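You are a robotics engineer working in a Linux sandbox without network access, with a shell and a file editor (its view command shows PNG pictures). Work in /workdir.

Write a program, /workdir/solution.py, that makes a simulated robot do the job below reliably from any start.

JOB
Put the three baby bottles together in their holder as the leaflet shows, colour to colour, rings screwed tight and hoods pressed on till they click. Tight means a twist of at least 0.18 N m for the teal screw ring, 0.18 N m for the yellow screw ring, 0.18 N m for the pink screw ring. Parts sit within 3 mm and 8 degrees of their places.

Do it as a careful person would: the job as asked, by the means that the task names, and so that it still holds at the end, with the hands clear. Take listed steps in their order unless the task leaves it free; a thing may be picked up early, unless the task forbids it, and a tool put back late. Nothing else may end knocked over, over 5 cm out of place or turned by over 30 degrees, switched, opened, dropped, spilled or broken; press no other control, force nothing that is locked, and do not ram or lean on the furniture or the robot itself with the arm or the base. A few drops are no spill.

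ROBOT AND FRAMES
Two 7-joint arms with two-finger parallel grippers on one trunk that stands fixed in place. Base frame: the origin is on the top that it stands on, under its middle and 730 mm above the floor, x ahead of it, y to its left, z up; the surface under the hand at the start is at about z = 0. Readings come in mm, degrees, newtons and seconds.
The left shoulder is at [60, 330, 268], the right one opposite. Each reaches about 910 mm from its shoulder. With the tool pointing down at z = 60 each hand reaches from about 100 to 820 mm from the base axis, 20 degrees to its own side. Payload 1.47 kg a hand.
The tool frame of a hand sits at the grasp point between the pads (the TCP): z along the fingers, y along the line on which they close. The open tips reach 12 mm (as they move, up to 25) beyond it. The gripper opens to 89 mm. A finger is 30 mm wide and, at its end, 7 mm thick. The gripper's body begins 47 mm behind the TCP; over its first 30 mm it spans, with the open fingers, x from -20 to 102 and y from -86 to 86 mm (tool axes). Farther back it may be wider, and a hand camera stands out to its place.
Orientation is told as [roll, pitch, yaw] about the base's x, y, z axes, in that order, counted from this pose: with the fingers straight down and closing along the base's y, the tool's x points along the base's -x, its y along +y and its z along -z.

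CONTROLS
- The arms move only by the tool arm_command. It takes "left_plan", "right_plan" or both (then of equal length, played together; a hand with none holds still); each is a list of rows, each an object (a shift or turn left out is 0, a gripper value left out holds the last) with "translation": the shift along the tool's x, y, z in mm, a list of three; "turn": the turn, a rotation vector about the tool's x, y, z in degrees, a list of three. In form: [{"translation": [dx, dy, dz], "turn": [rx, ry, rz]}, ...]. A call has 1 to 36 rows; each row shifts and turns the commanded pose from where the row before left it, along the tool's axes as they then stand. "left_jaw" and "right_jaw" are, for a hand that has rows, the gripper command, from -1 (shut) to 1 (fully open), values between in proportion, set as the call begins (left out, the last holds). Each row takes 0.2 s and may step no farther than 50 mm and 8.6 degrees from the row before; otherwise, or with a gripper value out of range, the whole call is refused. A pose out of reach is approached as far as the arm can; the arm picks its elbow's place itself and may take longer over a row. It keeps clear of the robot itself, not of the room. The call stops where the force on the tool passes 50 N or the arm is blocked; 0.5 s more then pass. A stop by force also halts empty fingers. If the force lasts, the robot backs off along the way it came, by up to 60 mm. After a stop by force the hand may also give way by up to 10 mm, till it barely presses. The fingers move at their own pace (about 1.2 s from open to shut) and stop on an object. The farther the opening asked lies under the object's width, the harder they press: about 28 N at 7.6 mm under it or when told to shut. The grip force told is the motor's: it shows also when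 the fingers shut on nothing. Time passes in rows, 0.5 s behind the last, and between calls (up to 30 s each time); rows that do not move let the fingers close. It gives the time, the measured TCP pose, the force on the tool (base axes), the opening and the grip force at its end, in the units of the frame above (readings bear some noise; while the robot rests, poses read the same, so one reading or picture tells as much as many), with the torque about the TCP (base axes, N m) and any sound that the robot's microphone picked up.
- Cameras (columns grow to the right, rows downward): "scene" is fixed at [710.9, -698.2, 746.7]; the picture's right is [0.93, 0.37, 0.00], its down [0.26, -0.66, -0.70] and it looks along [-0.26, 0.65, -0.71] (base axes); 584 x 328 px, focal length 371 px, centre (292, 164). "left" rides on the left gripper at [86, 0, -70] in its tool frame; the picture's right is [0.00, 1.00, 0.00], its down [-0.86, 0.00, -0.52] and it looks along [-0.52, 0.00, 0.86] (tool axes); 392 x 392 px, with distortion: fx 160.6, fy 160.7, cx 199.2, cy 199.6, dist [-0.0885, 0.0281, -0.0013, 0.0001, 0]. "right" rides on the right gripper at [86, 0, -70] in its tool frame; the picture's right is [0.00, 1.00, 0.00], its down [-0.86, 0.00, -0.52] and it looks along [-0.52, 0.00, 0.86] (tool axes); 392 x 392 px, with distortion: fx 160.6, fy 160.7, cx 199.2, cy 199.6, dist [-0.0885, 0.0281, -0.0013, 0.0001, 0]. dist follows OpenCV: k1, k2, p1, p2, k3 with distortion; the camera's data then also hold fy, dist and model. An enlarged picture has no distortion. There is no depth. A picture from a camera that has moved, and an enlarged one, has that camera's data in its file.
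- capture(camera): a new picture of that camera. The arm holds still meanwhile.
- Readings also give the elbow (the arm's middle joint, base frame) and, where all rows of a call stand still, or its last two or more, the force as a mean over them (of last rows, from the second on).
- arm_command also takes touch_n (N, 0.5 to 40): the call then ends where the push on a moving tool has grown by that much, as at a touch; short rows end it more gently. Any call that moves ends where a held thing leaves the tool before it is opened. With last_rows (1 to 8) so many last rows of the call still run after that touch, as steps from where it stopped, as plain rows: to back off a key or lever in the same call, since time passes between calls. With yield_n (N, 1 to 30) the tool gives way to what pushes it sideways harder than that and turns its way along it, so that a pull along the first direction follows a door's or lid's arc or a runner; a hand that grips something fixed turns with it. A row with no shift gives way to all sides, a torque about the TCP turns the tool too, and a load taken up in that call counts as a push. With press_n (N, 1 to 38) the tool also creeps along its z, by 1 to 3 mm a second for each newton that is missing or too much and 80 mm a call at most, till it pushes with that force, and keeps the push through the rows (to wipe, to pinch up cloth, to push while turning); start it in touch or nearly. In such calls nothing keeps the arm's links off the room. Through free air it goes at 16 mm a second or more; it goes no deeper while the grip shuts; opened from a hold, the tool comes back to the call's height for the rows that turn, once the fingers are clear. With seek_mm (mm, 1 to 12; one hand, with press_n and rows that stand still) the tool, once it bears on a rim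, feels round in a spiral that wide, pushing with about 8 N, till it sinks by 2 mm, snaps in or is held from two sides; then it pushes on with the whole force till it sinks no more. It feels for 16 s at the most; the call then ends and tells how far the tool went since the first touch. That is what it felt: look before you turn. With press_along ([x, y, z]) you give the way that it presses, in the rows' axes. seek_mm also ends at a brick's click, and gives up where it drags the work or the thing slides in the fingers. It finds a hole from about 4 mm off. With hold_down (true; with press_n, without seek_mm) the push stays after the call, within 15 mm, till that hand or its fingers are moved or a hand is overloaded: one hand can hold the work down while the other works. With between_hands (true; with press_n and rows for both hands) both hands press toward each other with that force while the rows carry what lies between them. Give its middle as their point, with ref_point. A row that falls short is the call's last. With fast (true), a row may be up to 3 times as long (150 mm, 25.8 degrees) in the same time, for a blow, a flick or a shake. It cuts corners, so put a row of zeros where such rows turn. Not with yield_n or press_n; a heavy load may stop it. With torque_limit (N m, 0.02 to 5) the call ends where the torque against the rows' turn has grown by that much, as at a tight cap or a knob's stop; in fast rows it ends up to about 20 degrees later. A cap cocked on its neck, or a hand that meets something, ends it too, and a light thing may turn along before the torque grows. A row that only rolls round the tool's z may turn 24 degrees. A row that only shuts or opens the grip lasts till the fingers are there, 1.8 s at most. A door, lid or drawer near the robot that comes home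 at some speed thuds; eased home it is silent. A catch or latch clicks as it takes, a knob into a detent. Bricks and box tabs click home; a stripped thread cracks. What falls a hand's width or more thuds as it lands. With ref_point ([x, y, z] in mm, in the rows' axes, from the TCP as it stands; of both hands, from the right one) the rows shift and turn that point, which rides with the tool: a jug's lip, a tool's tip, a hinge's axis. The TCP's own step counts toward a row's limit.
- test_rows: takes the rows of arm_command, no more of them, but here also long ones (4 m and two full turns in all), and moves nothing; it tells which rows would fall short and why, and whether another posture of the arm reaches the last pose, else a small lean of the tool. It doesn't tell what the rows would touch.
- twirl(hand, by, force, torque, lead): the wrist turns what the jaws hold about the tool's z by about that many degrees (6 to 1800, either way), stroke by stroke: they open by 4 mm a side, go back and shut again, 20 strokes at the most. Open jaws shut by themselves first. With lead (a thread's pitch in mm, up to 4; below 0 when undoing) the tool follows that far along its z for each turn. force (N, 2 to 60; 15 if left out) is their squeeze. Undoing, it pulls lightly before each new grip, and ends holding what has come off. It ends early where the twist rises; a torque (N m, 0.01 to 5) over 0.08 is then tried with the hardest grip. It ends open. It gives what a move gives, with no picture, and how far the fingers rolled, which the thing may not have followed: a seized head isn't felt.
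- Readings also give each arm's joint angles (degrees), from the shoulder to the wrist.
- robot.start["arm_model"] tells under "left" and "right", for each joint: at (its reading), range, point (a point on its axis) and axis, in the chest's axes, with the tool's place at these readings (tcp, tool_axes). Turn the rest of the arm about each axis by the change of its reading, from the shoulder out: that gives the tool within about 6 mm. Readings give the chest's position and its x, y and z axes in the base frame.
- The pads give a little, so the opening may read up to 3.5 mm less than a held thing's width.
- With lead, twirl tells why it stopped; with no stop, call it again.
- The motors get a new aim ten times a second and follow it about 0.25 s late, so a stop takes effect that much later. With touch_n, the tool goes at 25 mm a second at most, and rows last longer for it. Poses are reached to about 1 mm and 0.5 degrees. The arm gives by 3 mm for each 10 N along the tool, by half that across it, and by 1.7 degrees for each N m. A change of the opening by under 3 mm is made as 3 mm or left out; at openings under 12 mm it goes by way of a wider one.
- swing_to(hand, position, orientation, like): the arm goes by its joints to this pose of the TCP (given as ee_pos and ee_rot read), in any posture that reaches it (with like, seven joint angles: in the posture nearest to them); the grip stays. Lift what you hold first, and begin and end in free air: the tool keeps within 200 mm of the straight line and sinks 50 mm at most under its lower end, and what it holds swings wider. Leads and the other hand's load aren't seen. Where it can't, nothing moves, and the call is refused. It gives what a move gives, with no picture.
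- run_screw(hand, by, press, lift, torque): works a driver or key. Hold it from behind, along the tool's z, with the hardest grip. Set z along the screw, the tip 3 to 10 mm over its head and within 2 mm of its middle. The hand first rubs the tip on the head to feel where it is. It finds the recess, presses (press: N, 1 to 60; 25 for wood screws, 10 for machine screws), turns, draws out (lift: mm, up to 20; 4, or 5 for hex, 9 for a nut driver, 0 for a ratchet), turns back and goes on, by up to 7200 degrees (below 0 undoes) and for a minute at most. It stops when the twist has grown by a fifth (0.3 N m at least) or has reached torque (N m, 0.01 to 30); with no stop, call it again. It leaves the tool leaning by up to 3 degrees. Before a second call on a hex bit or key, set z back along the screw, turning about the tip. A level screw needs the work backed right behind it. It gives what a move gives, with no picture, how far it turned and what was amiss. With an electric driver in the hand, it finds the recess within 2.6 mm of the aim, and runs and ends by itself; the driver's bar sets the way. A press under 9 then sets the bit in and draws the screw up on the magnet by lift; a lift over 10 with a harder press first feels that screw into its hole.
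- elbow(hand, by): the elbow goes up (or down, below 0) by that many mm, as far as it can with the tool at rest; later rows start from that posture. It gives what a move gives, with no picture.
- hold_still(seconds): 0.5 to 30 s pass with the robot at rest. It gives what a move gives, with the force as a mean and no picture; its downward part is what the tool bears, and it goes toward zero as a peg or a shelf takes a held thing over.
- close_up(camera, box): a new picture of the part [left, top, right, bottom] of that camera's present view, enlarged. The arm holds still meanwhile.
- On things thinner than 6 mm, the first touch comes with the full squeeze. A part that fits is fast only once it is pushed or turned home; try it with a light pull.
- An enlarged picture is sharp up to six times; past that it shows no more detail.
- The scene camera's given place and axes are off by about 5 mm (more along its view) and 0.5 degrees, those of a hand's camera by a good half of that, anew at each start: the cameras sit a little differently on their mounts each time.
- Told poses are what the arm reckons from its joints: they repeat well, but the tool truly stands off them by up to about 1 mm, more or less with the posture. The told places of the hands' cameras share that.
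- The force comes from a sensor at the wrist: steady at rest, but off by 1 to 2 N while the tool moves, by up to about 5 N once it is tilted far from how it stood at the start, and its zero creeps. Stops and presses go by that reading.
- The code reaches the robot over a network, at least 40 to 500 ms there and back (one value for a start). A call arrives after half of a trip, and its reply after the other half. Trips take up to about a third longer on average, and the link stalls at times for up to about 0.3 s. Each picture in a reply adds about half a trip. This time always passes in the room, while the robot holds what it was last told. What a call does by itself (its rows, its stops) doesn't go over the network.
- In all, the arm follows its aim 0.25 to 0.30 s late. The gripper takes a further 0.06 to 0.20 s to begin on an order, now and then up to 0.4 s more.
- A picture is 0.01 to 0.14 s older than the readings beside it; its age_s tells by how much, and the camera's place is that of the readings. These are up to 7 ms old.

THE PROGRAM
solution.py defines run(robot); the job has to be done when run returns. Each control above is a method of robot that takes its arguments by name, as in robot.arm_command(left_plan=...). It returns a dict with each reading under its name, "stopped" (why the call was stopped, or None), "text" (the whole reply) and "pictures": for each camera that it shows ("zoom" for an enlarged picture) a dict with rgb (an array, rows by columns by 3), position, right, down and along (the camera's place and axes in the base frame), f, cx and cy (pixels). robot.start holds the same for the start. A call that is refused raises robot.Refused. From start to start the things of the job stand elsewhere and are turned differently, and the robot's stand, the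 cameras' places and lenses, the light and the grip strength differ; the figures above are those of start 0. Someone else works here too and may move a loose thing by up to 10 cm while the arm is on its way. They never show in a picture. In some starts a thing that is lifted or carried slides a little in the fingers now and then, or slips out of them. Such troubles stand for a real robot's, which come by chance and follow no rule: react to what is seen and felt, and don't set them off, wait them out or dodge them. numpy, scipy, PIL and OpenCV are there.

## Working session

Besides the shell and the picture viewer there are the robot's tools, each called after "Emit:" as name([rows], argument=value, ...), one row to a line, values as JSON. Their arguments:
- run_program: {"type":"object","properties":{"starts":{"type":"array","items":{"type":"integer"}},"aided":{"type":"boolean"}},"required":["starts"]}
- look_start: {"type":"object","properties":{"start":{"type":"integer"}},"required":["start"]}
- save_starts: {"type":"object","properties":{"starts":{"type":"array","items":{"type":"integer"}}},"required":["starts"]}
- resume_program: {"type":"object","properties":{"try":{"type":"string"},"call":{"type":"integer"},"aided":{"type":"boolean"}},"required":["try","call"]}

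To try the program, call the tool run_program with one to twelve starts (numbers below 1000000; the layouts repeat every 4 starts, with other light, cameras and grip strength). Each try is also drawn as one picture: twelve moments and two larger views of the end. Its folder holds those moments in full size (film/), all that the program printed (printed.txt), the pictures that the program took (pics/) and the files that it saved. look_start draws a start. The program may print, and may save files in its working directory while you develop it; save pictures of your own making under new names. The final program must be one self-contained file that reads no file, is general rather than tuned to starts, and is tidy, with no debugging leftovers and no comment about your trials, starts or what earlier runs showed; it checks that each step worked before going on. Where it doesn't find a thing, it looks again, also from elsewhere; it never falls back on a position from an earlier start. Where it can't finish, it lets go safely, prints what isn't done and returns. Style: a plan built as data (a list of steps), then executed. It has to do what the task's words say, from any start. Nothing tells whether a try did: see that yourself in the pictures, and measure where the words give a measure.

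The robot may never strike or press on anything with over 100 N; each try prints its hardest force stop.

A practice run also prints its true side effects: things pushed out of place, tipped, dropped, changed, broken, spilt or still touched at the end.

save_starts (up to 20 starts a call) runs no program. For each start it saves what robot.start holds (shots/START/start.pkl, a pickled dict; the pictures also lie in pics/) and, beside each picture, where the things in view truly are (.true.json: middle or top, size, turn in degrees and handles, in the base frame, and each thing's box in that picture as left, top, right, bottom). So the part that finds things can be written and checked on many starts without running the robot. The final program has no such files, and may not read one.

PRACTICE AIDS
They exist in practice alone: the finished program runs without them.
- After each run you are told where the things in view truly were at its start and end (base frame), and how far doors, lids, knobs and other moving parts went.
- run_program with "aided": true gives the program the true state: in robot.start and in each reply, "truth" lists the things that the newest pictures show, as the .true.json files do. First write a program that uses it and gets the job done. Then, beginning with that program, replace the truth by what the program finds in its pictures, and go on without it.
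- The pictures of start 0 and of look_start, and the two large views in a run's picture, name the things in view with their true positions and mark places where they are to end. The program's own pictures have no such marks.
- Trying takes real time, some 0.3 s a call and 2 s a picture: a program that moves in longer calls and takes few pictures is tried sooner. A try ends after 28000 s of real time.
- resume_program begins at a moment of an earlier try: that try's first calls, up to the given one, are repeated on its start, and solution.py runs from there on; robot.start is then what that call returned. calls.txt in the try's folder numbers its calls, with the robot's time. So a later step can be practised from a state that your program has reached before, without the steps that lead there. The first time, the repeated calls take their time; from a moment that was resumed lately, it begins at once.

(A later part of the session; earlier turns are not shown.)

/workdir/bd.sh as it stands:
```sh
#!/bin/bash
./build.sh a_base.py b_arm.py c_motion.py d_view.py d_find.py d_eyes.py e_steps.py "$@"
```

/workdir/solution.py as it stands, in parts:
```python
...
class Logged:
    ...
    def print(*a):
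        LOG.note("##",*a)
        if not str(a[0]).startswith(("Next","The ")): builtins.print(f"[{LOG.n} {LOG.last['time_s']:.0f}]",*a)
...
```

```bash
cd /workdir; cat src/d_view.py
```

```text
# ---------------------------------------------------------------- what things look like

# Half sections of the round things, from the underside round the outside to the top and down
# inside: radius, height, the hue of the face that follows, and whether the corner shows as a line.
SECTIONS = {
    "hole": [(44, -34, None, None), (44, 0, "white", None), (32.6, 0, "own", True), (27, 0, "other", True),
             (27, -28, "other", False), (0, -28, None, None), (0, -34, None, None)],
    "bottle": [(0, 0, "white", False), (24, 0, "white", False), (25.8, 3.7, "white", False),
               (26.2, 36.3, "own", True), (26.2, 70, "white", True), (25.1, 75.8, "white", False),
               (23.1, 80.8, "white", False), (18.8, 85, "white", False), (20, 87, "white", False),
               (20.1, 95.7, "white", True), (17, 95.7, "white", True), (17, 4, "white", False), (0, 4, None, None)],
    "vent": [(0, 0, "own", False), (4.9, 0, "own", False), (4.9, 52, "own", False), (13, 52, "own", False),
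             (16.3, 60, "own", False), (20.2, 60, "own", False), (20.2, 64, "own", True), (9.5, 64, "own", False),
             (9.5, 67, "own", False), (2.8, 67, None, True), (2.8, 60, None, None), (0, 60, None, None)],
    "nipple": [(0, 14, "own", None), (12, 0, "own", False), (20.2, 0, "own", False), (20.3, 3, "own", False),
               (15.4, 3, "own", False), (15.4, 12, "own", False), (12.1, 19.8, "own", False), (6.3, 25, "own", False),
               (5.1, 30, "own", False), (5.7, 35, "own", False), (4, 39, "own", False), (0, 39, None, None)],
    "ring": [(21, 0, "own", True), (26.2, 0, "own", False), (26.2, 12.3, "own", True), (23.7, 12.3, "own", False),
             (23.8, 20.3, "own", True), (15.8, 21, None, True), (16, 18, None, False), (21, 18, None, None)],
    "hood": [(24.5, 0, "own", True), (26.8, 0, "own", False), (26.7, 8, "own", False), (26.2, 38, "own", False),
             (25.3, 43, "own", False), (23, 46, "own", False), (15, 48, "own", False), (0, 48, None, None),
             (0, 46, "own", None), (24, 42, "own", None)],
}
SECTION_CELL = 0.25

# Points on a thing, in its own frame: its edges with their directions; patches of its faces with
# their hues and their sizes as seen; and points that show just outside its outline.
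Sketch = namedtuple("Sketch", "edges tangents patches hues sizes halo")


@cache
def section_mask(kind):
    mask = np.zeros((600, 200), np.uint8)
    corners = np.array([corner[:2] for corner in SECTIONS[kind]], float) + [0, 40]
    cv2.fillPoly(mask, [np.round(corners / SECTION_CELL).astype(np.int32)], 1)
    return cv2.erode(mask, np.ones((3, 3))) > 0


def behind_part(kind, points, eye):
    """Which points (in a part's frame) the part hides from the eye."""
    rays, mask = unit(eye - points), section_mask(kind)
    nearest = (([0, 0, KINDS[kind].height / 2] - points) * rays).sum(1)
    steps = np.maximum(nearest - 55, 0.8)[:, None] + np.arange(0, 110, 1.3)
    passed = points[:, None] + steps[..., None] * rays[:, None]
    rows = np.clip((passed[..., 2] + 40) / SECTION_CELL + 0.5, 0, 599).astype(int)
    columns = np.clip(np.hypot(passed[..., 0], passed[..., 1]) / SECTION_CELL + 0.5, 0, 199).astype(int)
    return mask[rows, columns].any(1)


def exposed(part, points):
    """The stem of a standing vent is inside its stand or its bottle."""
    return (points[:, 2] > 50) | (part.kind != "vent" or part.held or not part.upright)


def behind_balls(balls, points, eye):
    lengths = np.linalg.norm(points - eye, axis=1)
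    offsets = balls[:, :3] - eye
    along = np.clip(unit(points - eye) @ offsets.T, 0, None)
    misses = (offsets ** 2).sum(1) - along ** 2
    return ((misses < balls[:, 3] ** 2) & (along > 0) & (along < lengths[:, None] + 0.5 * balls[:, 3])).any(1)


def sketch_of(kind, eye, spacing):
    """What the eye (in the part's frame) sees of a part that stands alone."""
    section = SECTIONS[kind]
    corners = np.array([corner[:2] for corner in section], float)
    sides = np.roll(corners, -1, 0) - corners
    normals = unit(sides[:, ::-1] * [1, -1])
    bearing, away = azimuth(eye), max(np.hypot(eye[0], eye[1]), 1e-6)

    def around(flat, angles):
        return flat[..., :1] * level(angles) + flat[..., 1:] * UP

    def facing(k, angles):
        return ((eye - around(corners[k], angles)) * around(normals[k], angles)).sum(-1)

    def circle(radius, step):
        count = int(2 * np.pi * radius / step) + 5
        return bearing + (np.arange(count) + 0.5) * 360 / count

    edges, tangents, outline, patches, hues, sizes = [], [], [], [], [], []
    for k, (radius, _, hue, lined) in enumerate(section):
        angles = circle(radius, spacing)
        before, after = facing(k - 1, angles) > 0, facing(k, angles) > 0
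        shown = ((before != after) | (before & (lined is True))) & (radius > 0) & (lined is not None)
        edges.append(around(corners[k], angles[shown]))
        tangents.append(level(angles[shown] + 90))
        outline.append((before != after)[shown])
        if hue is None:
            continue
        length = np.linalg.norm(sides[k])
        grazing = (normals[k] @ (corners[k] - [0, eye[2]])) / (normals[k, 0] * away + 1e-9)
        count = round(length / spacing)
        for sign in (1, -1) if abs(grazing) < 1 and count else ():
            angle = np.full(count, bearing + sign * np.degrees(np.arccos(grazing)))
            edges.append(around(corners[k] + np.outer((np.arange(count) + 0.5) / count, sides[k]), angle))
            tangents.append(around(sides[k] / length, angle))
            outline.append(np.ones(count, bool))
        count = int(length / 7) + 1
        for share in (np.arange(count) + 0.5) / count:
            middle = corners[k] + share * sides[k]
            angles = circle(middle[0], 8.0)
            size = facing(k, angles) / np.linalg.norm(eye) * length / count * 2 * np.pi * middle[0] / len(angles)
            patches.append(around(middle, angles[size > 3]))
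            sizes.append(size[size > 3])
            hues += [hue] * len(sizes[-1])
    edges, tangents, outline, patches, sizes = map(np.concatenate, (edges, tangents, outline, patches, sizes))
    seen, lit = ~behind_part(kind, edges, eye), ~behind_part(kind, patches, eye)
    rim = edges[seen & outline]
    aside = 4 * unit(np.cross(tangents[seen & outline], eye - rim))
    halo = np.vstack([rim + aside, rim - aside])
    halo = halo[~behind_part(kind, halo - 50 * unit(eye - halo), eye)]
    return Sketch(edges[seen], tangents[seen], patches[lit], np.array(hues)[lit], sizes[lit], halo)


# ---------------------------------------------------------------- cameras

def tint_of(rgb):
    """The colour that white things have in a picture."""
    tint, pixels = np.array([1.06, 1.0, 0.9]), cv2.blur(rgb, (3, 3)).reshape(-1, 3) + 1.0
    for paleness in (0.2, 0.12):
        balanced = pixels / tint
        pale = pixels[(np.ptp(balanced, axis=1) < paleness * balanced.max(1)) & (balanced.min(1) > 110) & (pixels.max(1) < 245)]
        if len(pale) > 500:
            tint = np.median(pale / pale[:, 1:2], 0)
    return tint


class View:
    """A picture with the camera that took it; axes has the camera's right, down and along as columns.

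    Balls (of the robot) and others (parts) are what may stand in the way of a thing.
    """

    def __init__(self, picture, tint):
        self.colours = cv2.GaussianBlur((picture["rgb"] / tint).astype(np.float32), (0, 0), 0.8)
        self.position = np.array(picture["position"], float)
        self.axes = Rotation.from_matrix(np.transpose([picture[name] for name in ("right", "down", "along")])).as_matrix()
        self.focal = np.array([picture["f"], picture.get("fy", picture["f"])])
        self.centre = np.array([picture["cx"], picture["cy"]])
        self.distortion = np.array(picture.get("dist", np.zeros(5)), float)
        self.size = np.array(self.colours.shape[1::-1])
        self.balls, self.others = np.zeros((0, 4)), []

    @cached_property
    def grain(self):
        """For each pixel, the squares (xx, xy, yy) of the colour's slope; a plain edge has a sum of 1."""
        slopes = np.stack(np.gradient(self.colours, axis=(1, 0)), 2) * 2
        slopes /= np.linalg.norm(self.colours, axis=2)[..., None, None] + 80
        products = (slopes[:, :, [0, 0, 1]] * slopes[:, :, [0, 1, 1]]).sum(3)
        return products / ((products[..., 0] + products[..., 2])[..., None] + EDGE_CONTRAST ** 2)

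    @cached_property
    def hues(self):
        """For each hue, how surely each pixel has it."""
        angle, saturation, value = cv2.split(cv2.cvtColor(self.colours, cv2.COLOR_RGB2HSV))
        chroma = saturation * value

        def near(middle, half):
            return ramp(np.abs(wrap(angle - middle)), 1.7 * half, half)

        pale = max(70.0, 0.46 * np.percentile(value, 95))
        warm = ramp(saturation, 0.15, 0.3) * ramp(chroma, 12, 26)
        # A nipple has the hue of wood; on wood it shows only by having edges in all directions.
        scale = self.focal[0] * max(-self.axes[2, 2], 0.3) / self.position[2]
        xx, xy, yy = cv2.split(cv2.GaussianBlur(self.grain, (0, 0), 10 * scale))
        shapely = ramp((xx + yy) / 2 - np.hypot((xx - yy) / 2, xy), 0.05 / max(1.0, scale), 0.11 / max(1.0, scale))
        on_wood = ramp(cv2.blur(near(38, 16) * warm, (int(80 * scale) + 1,) * 2), 0.3, 0.5)
        tan = near(41, 9) * warm * ramp(saturation, 1.0, 0.8)
        return {"teal": near(176, 16) * ramp(saturation, 0.15, 0.35) * ramp(chroma, 12, 24),
                "pink": near(346, 16) * ramp(saturation, 0.1, 0.25) * ramp(chroma, 14, 28),
                "blue": near(214, 10) * ramp(saturation, 0.25, 0.42) * ramp(chroma, 28, 46),
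                "yellow": near(47, 10) * warm * ramp(saturation * angle, 22, 33),
                "tan": tan,
                "knob": tan * (1 - on_wood * (1 - shapely)),
                "wood": warm * (1 - on_wood * shapely),
                "warm": near(38, 16) * warm,
                "dark": ramp(value, 1.4 * pale, 0.9 * pale) * ramp(chroma, 32, 20),
                "white": ramp(saturation, 0.28, 0.15) * ramp(value, 0.85 * pale, 1.15 * pale)}

    def corrected(self, error):
        """The same picture, with the camera shifted and turned in its own axes."""
        view = copy(self)
        view.position = self.position + self.axes @ error[:3]
        view.axes = self.axes @ Rotation.from_rotvec(error[3:], degrees=True).as_matrix()
        return view

    def without(self, *parts):
        """The same view, in which these parts hide nothing."""
        view = copy(self)
        view.hues, view.others = self.hues, [other for other in self.others if other not in parts]
        return view

    def project(self, points):
        """Pixel coordinates of points; those far off the camera's axis land outside the picture."""
        local = (points - self.position) @ self.axes
        depth = np.maximum(local[..., 2:], 0.3 * np.hypot(local[..., :1], local[..., 1:2]) + 1e-6)
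        flat = local[..., :2] / depth
        if self.distortion.any():
            k1, k2, p1, p2, k3 = self.distortion
            square = (flat ** 2).sum(-1, keepdims=True)
            flat = flat * (1 + square * (k1 + square * (k2 + square * k3)) + 2 * flat @ [[p2], [p1]]) + square * [p2, p1]
        return self.centre + self.focal * flat

    def scale(self, points):
        """Pixels to a millimetre at these points."""
        return self.focal[0] / np.maximum((points - self.position) @ self.axes[:, 2], 20.0)

    def contains(self, pixels):
        return ((pixels > 1) & (pixels < self.size - 1)).all(-1)

    def shows(self, points):
        """Which points are in the picture, hidden neither by the robot nor by a part."""
        shown = self.contains(self.project(points)) & ~behind_balls(self.balls, points, self.position)
        for other in self.others:
            near = shown & behind_balls(np.r_[other.middle, 56.0][None], points, self.position)
            if near.any():
                shown[near] = ~behind_part(other.kind, other.to_own(points[near]), other.to_own(self.position))
        return shown

    @staticmethod
    def sample(image, pixels):
        flat = (pixels.reshape(-1, pixels.shape[-2], 2) - 0.5).astype(np.float32)
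        values = cv2.remap(image, flat, None, cv2.INTER_LINEAR, borderMode=cv2.BORDER_REPLICATE)
        return values.reshape(pixels.shape[:-1] + image.shape[2:])

    def edge_strengths(self, pixels, normals, blur):
        """How plain an edge with these normals shows at each pixel or about blur pixels from it, from 0 to 1."""
        products = self.sample(cv2.GaussianBlur(self.grain, (0, 0), blur), pixels)
        x, y = normals.T
        return products[..., 0] * (x * x - 0.3) + products[..., 1] * 2 * x * y + products[..., 2] * (y * y - 0.3)

    def edges_across(self, pixels, normals, reach):
        """Edges on lines across these pixels: their distances in pixels, and their strengths from 0 to 1."""
        steps = np.arange(-np.ceil(reach) - 2, np.ceil(reach) + 3)
        along = normals[:, None, ::-1] * [1, -1]
        lines = pixels[:, None] + steps[:, None] * normals[:, None]
        colours = sum(self.sample(self.colours, lines + shift * along) for shift in (-1.2, 0, 1.2)) / 3
        slope = np.linalg.norm(colours[:, 2:] - colours[:, :-2], axis=2)
        slope /= np.linalg.norm(colours[:, 1:-1], axis=2) + 80
        before, here, after = slope[:, :-2], slope[:, 1:-1], slope[:, 2:]
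        peak = (here > before) & (here >= after)
        between = np.where(peak, (before - after) / np.minimum(2 * (before - 2 * here + after), -1e-9), 0)
        return steps[2:-2] + between, peak * here ** 2 / (here ** 2 + EDGE_CONTRAST ** 2)


# ---------------------------------------------------------------- fitting models to edges

EDGE_CONTRAST = 0.07

# Edge points and their directions in a body's frame, and a function that gives, for any value
# of the unknowns, the view, and the body's origin and axes.
Outline = namedtuple("Outline", "points tangents placing")


def outline_of(view, part, placing):
    sketch = sketch_of(part.kind, part.to_own(view.position), 2.0)
    shown = view.shows(part.to_base(sketch.edges)) & exposed(part, sketch.edges)
    return Outline(sketch.edges[shown], sketch.tangents[shown], placing)


def align(outlines_at, spread, reaches):
    """Finds the unknowns that lay the outlines on edges of the pictures.

    They start at zero and are believed to lie within spread of it. Each round looks for edges
    within one of the reaches (mm). Also gives the share of the outlines that has found an edge.
    """
    spread, unknowns, support = np.array(spread, float), np.zeros(len(spread)), 0.0
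    for reach in reaches:
        groups = []
        for points, tangents, placing in outlines_at(unknowns):
            def pixels_at(values, shift=0.0):
                view, origin, axes = placing(values)
                return view.project(origin + (points + shift) @ axes.T)
            if len(points):
                view, origin, axes = placing(unknowns)
                pixels, scale = pixels_at(unknowns), view.scale(origin + points @ axes.T)[:, None]
                normals = unit((pixels_at(unknowns, 0.1 * tangents) - pixels)[:, ::-1] * [1, -1])
                effect = np.stack([((pixels_at(unknowns + 0.01 * step) - pixels) * normals).sum(1) * 100
                                   for step in np.eye(len(spread))], 1)
                distances, strengths = view.edges_across(pixels, normals, 1.5 * reach * np.median(scale) + 1)
                groups.append((effect / scale, distances / scale, strengths, 0.7 / scale))
        if not groups:
            return unknowns, 0.0
        change = np.zeros(len(spread))
        for width in reach * np.array([0.6, 0.6, 0.45, 0.45, 0.35, 0.35, 0.25, 0.25, 0.25]):
            matrix, vector, found = np.diag(spread ** -2), -unknowns / spread ** 2, []
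            for effect, distances, strengths, finest in groups:
                widths = np.maximum(width, finest)
                shares = strengths * np.exp(-0.5 * ((distances - (effect @ change)[:, None]) / widths) ** 2)
                total = shares.sum(1)
                weights = total / (total + 0.25) / (widths[:, 0] ** 2 + 1.0)
                matrix += (effect.T * weights) @ effect
                vector += (effect.T * weights) @ ((shares * distances).sum(1) / (total + 1e-9))
                found.append(shares.max(1))
            change = np.linalg.solve(matrix, vector)
        unknowns, support = unknowns + change, np.concatenate(found).mean()
    return unknowns, support
```

```bash
cd /workdir; cat src/d_find.py
```

```text
# ---------------------------------------------------------------- finding things in a picture

# The slants at which a part comes to rest on its side.
LYING = {"bottle": [90.0], "vent": [75.7], "nipple": [114.5], "ring": [90.0, 109.5], "hood": [90.0]}
TABLE_X, TABLE_Y = np.arange(-100.0, 950.0, 5.0), np.arange(-750.0, 750.0, 5.0)
GOOD_HUES, GOOD_EDGES, GOOD_PRINT, PLAIN_PRINT = 0.4, 0.3, 0.55, 0.7
# The print on the leaflet, from its middle: the rules between the panels; the rows of headings; blank rows.
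RULES, INKED_ROWS, BLANK_ROWS = (-198, -99, 0, 99, 198), (134, 112, -19), (148, 86, -4, -45, -136)

# A pose that a part may have, and how well the picture bears it out.
Match = namedtuple("Match", "merit part")


def square(half, step):
    """Level shifts."""
    steps = np.arange(-(half // step), half // step + 1) * step
    return lattice(steps, steps, [0.0])


def rate(view, part, shifts):
    """How well the hues agree with the part after each shift, up to 1; and how much of it shows."""
    sketch = sketch_of(part.kind, part.to_own(view.position), 5.0)
    sizes = sketch.sizes * exposed(part, sketch.patches)
    patches, halo = part.to_base(sketch.patches), part.to_base(sketch.halo[exposed(part, sketch.halo)])
    whole, sizes = sizes.sum(), sizes * view.shows(patches)

    def share(hue, points, weights=None):
        if not len(points):
            return np.zeros(len(shifts))
        return np.average(view.sample(view.hues[hue], view.project(points + shifts[:, None])), 1, weights)

    def agreement(own_hue, outer_hue):
        fits, weights = [np.zeros(len(shifts))], [1e-6]
        for name, hue in (("own", own_hue), ("white", "white")):
            chosen = (sketch.hues == name) & (sizes > 0)
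            fits.append(share(hue, patches[chosen], sizes[chosen]))
            weights.append(np.sqrt(sizes[chosen].sum()) * (3 if name == "own" and part.kind == "hole" else 1))
        return np.average(fits, 0, weights) - share(outer_hue, halo)

    halo = patches[(sketch.hues == "other") & (sizes > 0)] if part.kind == "hole" else halo[view.shows(halo)]
    if part.kind == "nipple":
        merits = np.maximum(agreement("tan", "warm"), agreement("knob", "wood"))
    else:
        merits = agreement(part.hue, part.hue)
    if part.kind == "bottle" and part.stage == LOOSE:
        merits -= 0.5 * share("white", halo)
    shown = sizes.sum() / max(whole, 1e-6)
    return merits * min(1.0, shown / 0.5), shown


def slide(view, part, shifts):
    """The part, shifted to where its hues agree best."""
    merits, _ = rate(view, part, shifts)
    return Match(merits.max(), replace(part, foot=part.foot + shifts[merits.argmax()]))


def snap(view, part, spread, axes=np.eye(3)):
    """The part, moved onto the edges in the picture.

    Spread tells how far it may shift along the axes, turn about them and (in percent) flatten along the second.
    """
    def moved(values):
        turned = part.turned(Rotation.from_rotvec(axes @ values[3:6], degrees=True).as_matrix())
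        flatten = np.eye(3) + np.outer(axes[:, 1], axes[:, 1]) * values[6] / 100
        return replace(turned, foot=turned.foot + axes @ values[:3], squeeze=flatten @ part.squeeze)

    def placing(values):
        there = moved(values)
        return view, there.foot, there.frame

    finest = max(0.8, 1.5 / view.scale(part.middle))
    values, support = align(lambda values: [outline_of(view, moved(values), placing)],
                            np.maximum(spread, 1e-3), (2.5 + finest, 1.8 * finest, finest))
    return Match(support, moved(values))


def best(matches):
    return max(matches, key=lambda match: match.merit)


def resting(part, axis, spot):
    """A loose part that rests with this axis on the floor at a spot, with its middle over it."""
    corners = np.array([corner[:2] for corner in SECTIONS[part.kind]])
    lowest = (corners @ [-np.hypot(*axis[:2]), axis[2]]).min()
    foot = spot - axis * KINDS[part.kind].height / 2 * [1, 1, 0] - UP * lowest
    return replace(part, foot=foot, axis=axis, held=False, lost=False, squeeze=np.eye(3))


def any_way_up(part, spot):
    """The part at a spot: upright, upside down, and lying on its side in every direction."""
    if part.kind == "hole":
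        return [replace(part, foot=np.r_[spot[:2], HOLDER_TOP], lost=False)]
    return [resting(part, axis, spot) for axis in np.vstack([UP, -UP, *(tilted(tilt, 18) for tilt in LYING[part.kind])])]


def leaning(part, spot):
    """The part at a spot, as it may stand if it leans on something."""
    return [resting(part, axis, spot) for tilt in range(18, 180, 18)
            for axis in tilted(tilt, round(18 * np.sin(np.radians(tilt))))]


def table_grid(view, height):
    ground = lattice(TABLE_X, TABLE_Y, [height]).reshape(len(TABLE_X), -1, 3)
    return ground, view.project(ground)


def best_place(merits_of, place, stages):
    """Searches places (x, y, heading) on ever finer grids, each given as counts and sizes of its steps."""
    for counts, step in stages:
        places = place + lattice(*(np.arange(-count, count + 1) for count in counts)) * step
        merits = np.concatenate([merits_of(some, step[0]) for some in np.array_split(places, len(places) // 3000 + 1)])
        place = places[merits.argmax()]
    return place, merits.max()


def border(width, length, count=9):
    """Points round a rectangle."""
    steps = np.linspace(-0.9, 0.9, count)
    return np.vstack([lattice(steps, [-1, 1], [0]), lattice([-1, 1], steps, [0])]) * [width / 2, length / 2, 0]


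def find_board(view):
    """Corners of the dark board that the parts are laid out on."""
    def lay(places, points):
        return places[:, None] * [1, 1, 0] + BOARD_TOP * UP + points @ spin(UP, -places[:, 2])

    def merits_of(places, step):
        inner = np.vstack([border(*BOARD_SIZE * 0.5), border(*BOARD_SIZE - 2 * step)])
        inner, outer = (view.sample(dark, view.project(lay(places, points))).mean(1)
                        for points in (inner, border(*BOARD_SIZE + 2 * step)))
        return inner - 0.5 * outer

    dark = np.pad((view.hues["dark"] - view.hues["warm"])[1:-1, 1:-1], 1)
    place, _ = best_place(merits_of, np.array([400.0, 0.0, 0.0]), [((10, 13, 15), (30, 30, 6)), ((5, 5, 5), (8, 8, 1.5))])
    return lay(place[None], np.array([[1, 1], [1, -1], [-1, -1], [-1, 1]]) * BOARD_SIZE / 2 @ np.eye(2, 3))[0, :, :2].astype(np.float32)


def blots(view, hue, board, count=16):
    """Rays through the most striking patches of a hue that are about as large as a part; those on the board first."""
    ground, pixels = table_grid(view, 35.0)
    here = view.sample(view.hues[hue], pixels)
    contrast = cv2.GaussianBlur(here, (0, 0), 2.2) * ramp(cv2.blur(here, (25, 25)), 0.9, 0.3) * view.contains(pixels)
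    peaks = (contrast == cv2.dilate(contrast, np.ones((7, 7)))) & (contrast > 0.05)
    spots = ground[peaks]
    merits = contrast[peaks] + [inside(board, spot) > 0 for spot in spots]
    spots = spots[np.argsort(-merits)]
    return spots[view.shows(spots + 60 * unit(view.position - spots))][:count] - view.position


def on_ray(view, part, ray):
    """The part at the height that it has, with its coloured bulk on the ray."""
    return replace(part, foot=part.foot + view.position + ray * (part.bulk[2] - view.position[2]) / ray[2] - part.bulk)


def scan(view, wanted, poses_of, board):
    """Looks all over the picture for the wanted parts, in the poses given for each; maps parts to what was found."""
    rays = [(hue, ray) for hue in {part.hue for part in wanted} for ray in blots(view, hue, board)]
    known, merits = {}, np.zeros((len(wanted), len(rays)))
    for row, part in enumerate(wanted):
        for column, (hue, ray) in enumerate(rays):
            key = part.kind, part.stage, column
            if hue == part.hue and key not in known:
                shifts = square(0.85 * KINDS[part.kind].radius, 5.5)
                match = best(slide(view, on_ray(view, pose, ray), shifts) for pose in poses_of(part))
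                if match.merit > GOOD_HUES / 2:
                    match = slide(view, match.part, square(6, 2.0))
                    support = snap(view, match.part, (2, 2, 0, 0, 0, 0, 0)).merit
                    taken = any(other.kind != "hole" and same_spot(view, other, match.part) for other in view.others)
                    astray = inside(board, match.part.middle) < 0
                    match = Match(0.7 * match.merit + 0.5 * support - 0.2 * astray - taken, match.part)
                known[key] = match
            merits[row, column] = known[key].merit if hue == part.hue else 0.0
    while True:
        found = {(row, column): known[wanted[row].kind, wanted[row].stage, column]
                 for row, column in zip(*linear_sum_assignment(np.maximum(merits, GOOD_HUES), maximize=True))
                 if merits[row, column] > GOOD_HUES}
        clashes = [min(a, b, key=merits.__getitem__) for a, b in combinations(found, 2)
                   if same_spot(view, found[a].part, found[b].part)]
        if not clashes:
            return {wanted[row]: match for (row, _), match in found.items()}
        merits[clashes[0]] = 0.0


def same_spot(view, a, b):
    rays = unit([a.middle - view.position, b.middle - view.position])
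    return np.linalg.norm(rays[0] - rays[1]) * np.linalg.norm(a.middle - view.position) < 28


def find_leaflet(view, board, near=None):
    """Place of the white sheet with ruled panels that leans beside the board, and how well its print shows there."""
    scale = view.scale(np.array([250.0, 0.0, 130.0]) if near is None else leaflet_frame(near)[0])
    grey, sight = view.colours.mean(2) + 20, np.pad(np.full(view.size[::-1] - 2, 1e4, np.float32), 1)
    for ball in sorted(view.balls, key=lambda ball: view.scale(ball[:3])):
        middle, radius = np.clip(view.project(ball[:3]), -5000, 5000), 1.1 * ball[3] * view.scale(ball[:3])
        cv2.circle(sight, middle.astype(int).tolist(), int(radius), float((ball[:3] - view.position) @ view.axes[:, 2]), -1)
    paper = cv2.GaussianBlur(view.hues["white"], (0, 0), 8 * scale)
    ink = ramp(grey / cv2.morphologyEx(grey, cv2.MORPH_CLOSE, np.ones((int(6 * scale) * 2 + 1,) * 2)), 0.98, 0.88)
    ink = cv2.GaussianBlur(ink.astype(np.float32), (0, 0), scale)
    rules, across = lattice(RULES, np.linspace(-140, 120, 16), [0]), np.linspace(-190, 190, 25)

    def seen(image, places, points, on_sheet=True):
        """The image's mean at those of the sheet's points that the robot does not cover, and their share."""
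        middles, axes = leaflet_frame(places)
        points = middles[:, None] + points @ np.swapaxes(axes, 1, 2)
        pixels, faces_camera = view.project(points), ((view.position - middles) * axes[..., 2]).sum(1) > 0
        shown = view.sample(sight, pixels) > ((points - view.position) @ view.axes[:, 2] if on_sheet else 9e3)
        return (view.sample(image, pixels) * shown).sum(1) / (shown.sum(1) + 1), shown.mean(1) * faces_camera

    def contrast(full, blank):
        return (full[0] - blank[0]) * full[1]

    def by_paper(places, step):
        inner = np.vstack([border(*LEAFLET_SIZE * 0.5), border(*LEAFLET_SIZE - 2 * step - 8)])
        return contrast(seen(paper, places, inner), seen(paper, places, border(*LEAFLET_SIZE + 2 * step + 8), False))

    def by_print(places, _):
        pairs = [(rules, np.vstack([rules - [6, 0, 0], rules + [6, 0, 0]])),
                 (lattice(across, INKED_ROWS, [0]), lattice(across, BLANK_ROWS, [0]))]
        return 0.4 * by_paper(places, 10) + sum(contrast(seen(ink, places, full), seen(ink, places, blank)) for full, blank in pairs)

    starts = [near]
    if near is None:
        spots = [spot for spot in lattice(TABLE_X[::5], TABLE_Y[::5]) if -250 < inside(board, spot) < 15]
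        places = np.array([(*spot, heading) for spot in spots for heading in range(-180, 180, 10)])
        merits, starts = np.concatenate([by_paper(some, 25) for some in np.array_split(places, 40)]), []
        for _ in range(6):
            place = places[merits.argmax()]
            merits[(np.abs(places - place)[:, :2].max(1) < 70) & (np.abs(wrap(places[:, 2] - place[2])) < 25)] = -1
            starts.append(best_place(by_paper, place, [((4, 4, 4), (10, 10, 4))])[0])
    for _ in range(2):
        stages = [((14, 14, 6), (4, 4, 1.5)), ((4, 4, 4), (1.3, 1.3, 0.5))]
        place, merit = max((best_place(by_print, start, stages) for start in starts), key=lambda found: found[1])
        starts = [place + panels * RULES[3] * level(place[2] + 90) for panels in (0, -1, 1)]
    return place, merit


def rate_edges(view, part, shifts, blur):
    """How much of the part's outline lies on edges after each shift, or within blur of them."""
    points, tangents, _ = outline_of(view, part, None)
    if not len(points):
        return np.zeros(len(shifts))
    pixels = view.project(part.to_base(points))
    normals = unit((view.project(part.to_base(points + 0.1 * tangents)) - pixels)[:, ::-1] * [1, -1])
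    pixels = view.project(part.to_base(points) + shifts[:, None])
    return view.edge_strengths(pixels, normals, blur * view.scale(part.middle)).mean(1)


def trace(view, part, shifts):
    """The part, after those three of the shifts that lay most of its outline on edges; no two are alike."""
    merits, found = rate_edges(view, part, shifts, 0.6), []
    for _ in range(3):
        shift = shifts[merits.argmax()]
        found.append(replace(part, foot=part.foot + shift))
        merits[np.linalg.norm(shifts - shift, axis=1) < 3] = -1
    return found


def snap_best(view, starts, spread, axes=np.eye(3)):
    """Snaps from each of the starts; the first is the likeliest, and wins a close contest."""
    first, *others = (snap(view, start, spread, axes) for start in starts)
    return best([Match(first.merit + 0.025, first.part), *others])


def verdict(view, match):
    """Joins the support by edges with that by hues; above 1 the part is taken to be there.

    Very plain edges will do alone where no part of another colour could be mistaken for this one.
    """
    part, by_edges = match.part, match.merit / GOOD_EDGES
    merit = min(by_edges, 2 * rate(view, part, np.zeros((1, 3)))[0][0] / GOOD_HUES)
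    return Match(max(merit, by_edges - 0.7) if part.kind == "nipple" or part.stage > LOOSE else merit, part)


def fit_resting(view, part, reach):
    """Fits a part that rests within reach of where it is thought to be."""
    starts = [*trace(view, part, square(reach, 1.2)), slide(view, part, square(reach, 3.0)).part]
    spread = (2, 2, 0.3, 0, 0, 0, 0) if abs(part.axis[2]) > 0.9999 else (2, 2, 1.5, 3, 3, 6, 0)
    return verdict(view, snap_best(view, starts, spread))


def fit_fallen(view, poses, reach):
    """Fits of a part that has about one of these poses."""
    shifts, rough = square(reach, 2.0), []
    for pose in poses:
        merits = rate(view, pose, shifts)[0] + 5 * rate_edges(view, pose, shifts, 1.0)
        rough.append(Match(merits.max(), replace(pose, foot=pose.foot + shifts[merits.argmax()])))
    rough.sort(key=lambda match: -match.merit)
    level_ones = [match for match in rough[10:] if abs(match.part.axis[2]) > 0.9999]
    return [fit_resting(view, match.part, 5) for match in rough[:10] + level_ones]


def fit_seated(view, part):
    """Fits a part that has been set on another; it may have caught higher up, or askew."""
    def fit(pose, shifts):
        return verdict(view, snap_best(view, [pose, *trace(view, pose, shifts)], (1.5, 1.5, 1.5, 2, 2, 0, 0)))

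    match = fit(part, lattice(np.arange(-4, 5), np.arange(-4, 5), np.arange(-1, 14)))
    if match.merit > 1.4:
        return match
    askew = [fit(part.turned(spin(level(heading), tilt)), 1.5 * lattice(np.arange(-5, 6), np.arange(-5, 6), np.arange(14)))
             for tilt in (12, 24) for heading in range(0, 360, 45)]
    return best([match, *(Match(other.merit - 0.2, other.part) for other in askew)])


def fit_held(view, part, axes):
    """Fits a part that is between the jaws of a tool with these axes, and may have slid or tipped there."""
    def fit(pose):
        starts = [pose, *trace(view, pose, lattice(np.arange(-6, 7), [-1, 0, 1], np.arange(-4, 15)) @ axes.T)]
        match = snap_best(view, starts, (1.2, 1, 2, 0.7, 2.5, 0, 2.5), axes)
        return Match(match.merit / GOOD_EDGES, match.part)

    match = fit(part)
    if match.merit > 1.7:
        return match
    tipped = [fit(part.turned(spin(axes[:, 1], tilt))) for tilt in (-30, -20, -10, 10, 20, 30, 180)]
    return best([match, *(Match(other.merit - 0.2, other.part) for other in tipped)])
```

```bash
cd /workdir; ./bd.sh; wc solution.py; for n in 120 125 130 140; do echo $n $(awk -v n=$n 'length>n' solution.py | wc -l); done; grep -h -o "heard[^|]*" runs/045_*/log.txt | sort | uniq -c | head; grep -h -i "click" runs/045_start100/log.txt | head -5 | cut -c1-260
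cat > /tmp/un.py <<'E'
import ast,re,collections
s=open('/workdir/solution.py').read(); t=ast.parse(s)
defs=set()
for n in ast.walk(t):
    if isinstance(n,(ast.FunctionDef,ast.ClassDef)): defs.add(n.name)
for n in t.body:
    if isinstance(n,ast.Assign):
        for x in ast.walk(n):
            if isinstance(x,ast.Name) and isinstance(x.ctx,ast.Store): defs.add(x.id)
    if isinstance(n,(ast.Import,ast.ImportFrom)):
        for a in n.names: defs.add(a.asname or a.name)
use=collections.Counter()
for n in ast.walk(t):
    if isinstance(n,ast.Name) and isinstance(n.ctx,ast.Load): use[n.id]+=1
    if isinstance(n,ast.Attribute) and isinstance(n.ctx,ast.Load): use[n.attr]+=1
print('unused', sorted(d for d in defs if not use[d]))
for f in ast.walk(t):
    if isinstance(f,ast.FunctionDef):
        st={x.id for x in ast.walk(f) if isinstance(x,ast.Name) and isinstance(x.ctx,ast.Store)}|{a.arg for a in f.args.args}
        ld={x.id for x in ast.walk(f) if isinstance(x,ast.Name) and isinstance(x.ctx,ast.Load)}
        u=st-ld-{'_','self'}
        if u: print(f.name,u)
attrs={x.attr for x in ast.walk(t) if isinstance(x,ast.Attribute) and isinstance(x.ctx,ast.Store)}
print('attrs', [a for a in attrs if not use[a]])
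E
python3 /tmp/un.py
```

```text
  2331  14314 121386 solution.py
120 49
125 32
130 14
140 0
## Next: press the teal hood till it clicks.
## Next: press the yellow hood till it clicks.
## Next: press the pink hood till it clicks.
unused ['__init__', '__str__', 'run']
attrs []
```

```bash
cd /workdir; cat build.sh ed.py py.sh; sed -n 1,91p src/y_log.py | head -60
```

```text
#!/bin/bash
cd /workdir/src
out=/workdir/solution.py; : > $out
for f in "$@"; do cat $f >> $out; echo >> $out; done
python3 -m py_compile $out
def edit(p,*pairs):
    p="/workdir/src/"+p; s=open(p).read()
    for a,b in pairs:
        if isinstance(a,tuple):
            i=s.index(a[0]); j=s.index(a[1],i) if a[1] else len(s); s=s[:i]+b+s[j:]
        else:
            assert s.count(a)==1,(p,a,s.count(a)); s=s.replace(a,b)
    open(p,'w').write(s)
#!/bin/bash
cd /workdir; PYTHONPATH=/workdir:$PYTHONPATH exec python3 "$@"
import pickle, time, builtins
NAMES={"vented bottle":"bottle","vent tube":"vent","bottle nipple":"nipple","screw ring":"ring","bottle hood":"hood"}
def things(truth):
    out=[]
    for t in truth or []:
        for n,k in NAMES.items():
            if n in t["name"]:
                c=t["name"].split()[0]; c=c if c in COLOURS else None
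                out.append((k,c,np.array(t["centre"],float),t))
        if t["name"]=="bottle holder":
            for c,v in zip(COLOURS,(-86,0,86)): out.append(("hole",c,np.r_[t["centre"][:2],43.0]+v*level(t["yaw"]),t))
    return out
class Logged:
    """Development wrapper: logs each call."""
    def __init__(s, robot):
        s.r=robot; s.start=robot.start; s.Refused=robot.Refused; s.n=globals().get('N0',0); s.last=robot.start; s.f=open("log.txt","w"); s.truth=None
    def note(s,*a):
        s.f.write(" ".join(str(x) for x in a)+"\n"); s.f.flush()
    def __getattr__(s,name):
        fn=getattr(s.r,name)
        def call(**kw):
            s.n+=1
            try: r=fn(**kw)
            except s.Refused as e:
                s.note(s.n,name,"REFUSED",e,kw); raise
            h=kw.get("hand") or ("left" if "left_plan" in kw else "right" if "right_plan" in kw else None)
            if h:
                s.last=r
                o={k.replace(h+"_",""):(len(v) if k.endswith("plan") else round((v+1)*44.5) if k.endswith("jaw") else v) for k,v in kw.items() if k not in("hand","position","orientation","like","press_along")}
                j=np.round(r[h+"_joint angles"]).astype(int).tolist()
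                ex=f" want {np.round(kw['like']).astype(int).tolist()}" if "like" in kw and np.abs(np.array(kw["like"])-j).max()>3 else ""
                s.note(f"{s.n} [{r['time_s']:.0f}] {h[0]} {name[:5]} {o if o else ''} p{r[h+'_ee_pos']} r{r[h+'_ee_rot']} F{r[h+'_wrist_force']} M{r[h+'_moment']} w{r[h+'_grip_width']} g{r[h+'_grasp_force']} J{j}{ex}".replace("'","").replace(", ",","),(r["stopped"] or "")[:(400 if "seek_mm" in kw else 90)],r.get("heard") or "")
                if "seek_mm" in kw: s.note("   text",r["text"].split("time_s")[0][:400].replace("\n"," "))
            else:
                s.note(s.n,name,kw.get("camera",""),r.get("heard") or ""); s.truth=r.get("truth")
            s.reply=r
            return r
        return call
def off(part):
    T=[t for t in things(LOG.truth) if t[0]==part.kind and t[1] in(part.colour,None)]
    if not T: return ""
    t=min(T,key=lambda t:np.linalg.norm(t[2]-part.middle))
    return f"err {np.round(part.middle-t[2],1).tolist()} true tilt {t[3]['tilt']} yaw {t[3]['yaw']}"
def _wrap(name):
    fn=globals()[name]
    def w(view,part,*a):
        r=fn(view,part,*a); m=best(r) if isinstance(r,list) else r; p=m.part
        if not _depth[0] or name=="fit_fallen":
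            LOG.note(f"   {name} {p.kind} {p.colour} m {m.merit:.2f} at {np.round(p.foot,1).tolist()} tilt {slant(p.axis):.0f} az {azimuth(p.axis):.0f}",off(p))
            if m.merit<1.15 or name=="fit_fallen":
                v=copy(view); v.__dict__.pop("hues",None); v.colours=np.clip(v.colours,0,255).astype(np.uint8)
                pickle.dump(dict(view=dict(vars(v),others=[vars(o) for o in v.others]),part=vars(part) if name!="fit_fallen" else [vars(q) for q in part],args=a,fit=vars(p),truth=LOG.truth),open(f"f{LOG.n:04d}_{name}_{p.kind}.pkl","wb"))
        return r
    def deep(view,part,*a):
        _depth[0]+=1
        try: return w(view,part,*a)
        finally: _depth[0]-=1
    globals()[name]=deep if name=="fit_fallen" else w
_depth=[0]
for _n in ("fit_resting","fit_fallen","fit_seated","fit_held"): _wrap(_n)
```

```bash
cd /workdir; grep -h -E "^[0-9]+ \[" runs/04[3-5]_*/log.txt | sed -E 's/.*J\[[^]]*\]//; s/ want \[[^]]*\]//; s/.*(stopped in row|the force on the tool|plan:)[^.]*//' | sed 's/^ *//' | grep -v "^$" | cut -c1-100 | sort | uniq -c | sort -rn | head -20; awk 'length>120 {print FILENAME":"FNR": "$0}' src/[a-e]_*.py
```

```text
     36 snap
      3 stopped (right hand): the held thing left the tool; the commanded pose is now the measured thud
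      1 stopped (right hand): the held thing left the tool; the commanded pose is now the measured 
src/a_base.py:75:         return f"{self.kind} for the {self.colour} bottle" if self.kind in ("vent", "nipple") else f"{self.colour} {self.kind}"
src/a_base.py:91:         return self.foot + self.axis * {"bottle": 53.0, "vent": 60.0, "nipple": 14.0}.get(self.kind, KINDS[self.kind].height / 2)
src/a_base.py:117:         middles = np.vstack([rim + UP * height for height in np.linspace(8, kind.height - 8, int(kind.height // 20) + 1)])
src/b_arm.py:29:     """Balls (x, y, z, radius) that fill a hand, in its tool frame; the fingers come first, then the rest of the jaws."""
src/b_arm.py:183:         return [height for height, possible in ((BOARD_TOP, edge > -15), (0.0, edge < 15), (HOLDER_TOP, holder < 15)) if possible]
src/b_arm.py:197:         spots = lattice(*(np.arange(low, high, 20.0) for low, high in zip(self.board.min(0), self.board.max(0))), [BOARD_TOP])
src/c_motion.py:86:             stopped = self.take_reading(self.robot.arm_command(**{f"{hand}_plan": [row for row, _ in batch]}, **options))
src/c_motion.py:201:         return (postures[:, 0] > barred[barred < now].max(initial=-180)) & (postures[:, 0] < barred[barred > now].min(initial=180))
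src/c_motion.py:235:             merit -= 16 * ((np.abs(positions[index, -1] - position).max(1) < 12) & (np.abs(axes[index, -1] - turn).max((1, 2)) < 0.6))
src/d_eyes.py:60:         tiles = [self.enlarged("scene", np.r_[corner, corner + tile]) for corner in lattice([0, 1], [0, 1]) * (lens.size - tile)]
src/d_eyes.py:67:             cv2.warpAffine(np.ascontiguousarray(picture["rgb"]), warp, (int(width), int(height)), rgb, borderMode=cv2.BORDER_TRANSPARENT)
src/d_eyes.py:77:             hand, choices, hands.bulk(hand), bonus=6 * np.cos(np.radians(HEADINGS - self.side)) - 20 * bool(hands.holds[hand]))]
src/d_eyes.py:105:         if not part.lost and np.linalg.norm((foot - base.foot)[:2]) < 4 and foot[2] < kind.seat + 2 and slant(match.part.axis) < 6:
src/d_eyes.py:106:             part.foot, part.axis, part.stage = np.r_[foot[:2], foot[2] if part.kind == "ring" else kind.seat], UP, max(part.stage, SET)
src/d_eyes.py:142:             for part, foot in zip(alike, sorted((part.foot for part in alike), key=lambda foot: np.linalg.norm(foot - bench.holder))):
src/d_eyes.py:178:             choices = [[(bench.leaflet * [1, 1, 0] + out * level(facing + off) + height * UP, pointing_down(facing + off, lean))]
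src/d_eyes.py:197:         choices = [[(np.r_[before[:2], 170.0], pointing_down(heading - turn)) for turn in range(0, 181, 45)] for heading in HEADINGS]
src/d_eyes.py:199:             hand, choices, hands.bulk(hand), bonus=np.full(len(choices), 0.2 * min(bench.gap_to_leaflet(hands.body(hand))[0], 60)))]
src/d_eyes.py:259:             return sum(rate(view.without(part), part, bench.carried(part, moves))[0] for view in views for part in marks)
src/d_eyes.py:312:             poses = [pose for floor in bench.floors(seen.middle) for pose in poses_at(part, np.r_[seen.middle[:2], floor])]
src/d_eyes.py:313:             fits = [Match(fit.merit - doubt, fit.part) for fit in fit_fallen(view, poses, 24) if bench.has_room_for(fit.part)]
src/d_find.py:93:     return [resting(part, axis, spot) for axis in np.vstack([UP, -UP, *(tilted(tilt, 18) for tilt in LYING[part.kind])])]
src/d_find.py:134:     place, _ = best_place(merits_of, np.array([400.0, 0.0, 0.0]), [((10, 13, 15), (30, 30, 6)), ((5, 5, 5), (8, 8, 1.5))])
src/d_find.py:135:     return lay(place[None], np.array([[1, 1], [1, -1], [-1, -1], [-1, 1]]) * BOARD_SIZE / 2 @ np.eye(2, 3))[0, :, :2].astype(np.float32)
src/d_find.py:195:         cv2.circle(sight, middle.astype(int).tolist(), int(radius), float((ball[:3] - view.position) @ view.axes[:, 2]), -1)
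src/d_find.py:219:         return 0.4 * by_paper(places, 10) + sum(contrast(seen(ink, places, full), seen(ink, places, blank)) for full, blank in pairs)
src/d_find.py:300:     askew = [fit(part.turned(spin(level(heading), tilt)), 1.5 * lattice(np.arange(-5, 6), np.arange(-5, 6), np.arange(14)))
src/d_view.py:123:         pale = pixels[(np.ptp(balanced, axis=1) < paleness * balanced.max(1)) & (balanced.min(1) > 110) & (pixels.max(1) < 245)]
src/d_view.py:138:         self.axes = Rotation.from_matrix(np.transpose([picture[name] for name in ("right", "down", "along")])).as_matrix()
src/d_view.py:202:             flat = flat * (1 + square * (k1 + square * (k2 + square * k3)) + 2 * flat @ [[p2], [p1]]) + square * [p2, p1]
src/e_steps.py:23:         return [Grasp([tilt @ pointing_down(heading, lean) for heading in HEADINGS], *usual) for lean in (0, 12, -12, 24, -24)]
src/e_steps.py:40:     spots = {"bottle": [48, 20, 72], "vent": [62] if part.lying else [], "nipple": [8]}.get(part.kind, [kind.height / 2])
src/e_steps.py:74:         floors = [height for side in (1, -1) for height in self.bench.floors(pinch + side * KINDS[part.kind].radius * axes[:, 1])]
src/e_steps.py:87:         return self.bringing(hold, replace(part, foot=np.r_[self.bench.base_of(part).foot[:2], KINDS[part.kind].seat], axis=UP), axes)
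src/e_steps.py:116:         """The best way to pick a part by one of the grasps, judged by the room there and further on; None if there is none."""
src/e_steps.py:126:                     onward = (self.ways_to_seat if self.can_seat(hold) else self.ways_to_put_down)(hand, hold, picks[0].postures[0])
src/e_steps.py:128:                     options += [Approach(picks[0].merit + way.merit - 0.02 * abs(reach - 400) - 4 * rank, part, grasp, picks)
src/e_steps.py:135:         """How far to push a part along a course, and how much room that is worth. It keeps to its side of the board's edge."""
src/e_steps.py:149:         heights = [max(part.middle[2] - 10, BOARD_TOP + 3)] + [HOLDER_TOP + 5] * int(part.bounds[:, 2].max() > HOLDER_TOP + 12)
src/e_steps.py:162:                 tips = np.r_[touched[:2], height + 15 * abs(axes[2, 0])] - ahead * (7 + np.abs(ahead @ axes[:, :2]) @ [15, 7])
src/e_steps.py:165:                 choices.append(self.from_above(part.middle, (start, axes), FINGER_REACH) + [(stop, axes) for stop in push])
src/e_steps.py:167:         ways = [way for hand in HANDS if choices for way in self.hands.ways(hand, choices, hand_balls(0), [part], bonus=bonus)]
src/e_steps.py:363:             hands.move(hand, [(pressed - UP * sink * k / (len(turns) - 1), axes) for k, axes in enumerate(turns)][1:], turn=15)
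src/e_steps.py:387:                 holding.append([(end + out * back + UP * up, axes) for back, up in ((30, 125), (25, 80), (12, 20), (0, 0))])
src/e_steps.py:391:                 turning.append([(top - 45 * level(side) + UP * 70, first), (top + UP * 45, first), (top, first), (top, last)])
src/e_steps.py:465:         ways = [way for hand in HANDS for way in hands.ways(hand, choices, hand_balls(0), self.bench.stack(hood.colour))]
src/e_steps.py:481:             hands.move(hand, [hands.shifted(hand, np.clip((47 - push) / 3.5, 0.7, 3.5) * self.inward(hand) - 0.7 * drift)], rest=1)
src/e_steps.py:514:             if any(part.lost and (part.stage > LOOSE or np.linalg.norm((part.middle - bench.holder)[:2]) < 125) for part in bench.parts):
src/e_steps.py:582:     print("Not done: " + "; ".join(step.says for step in undone) + "." if undone else "All three bottles are put together.")
```

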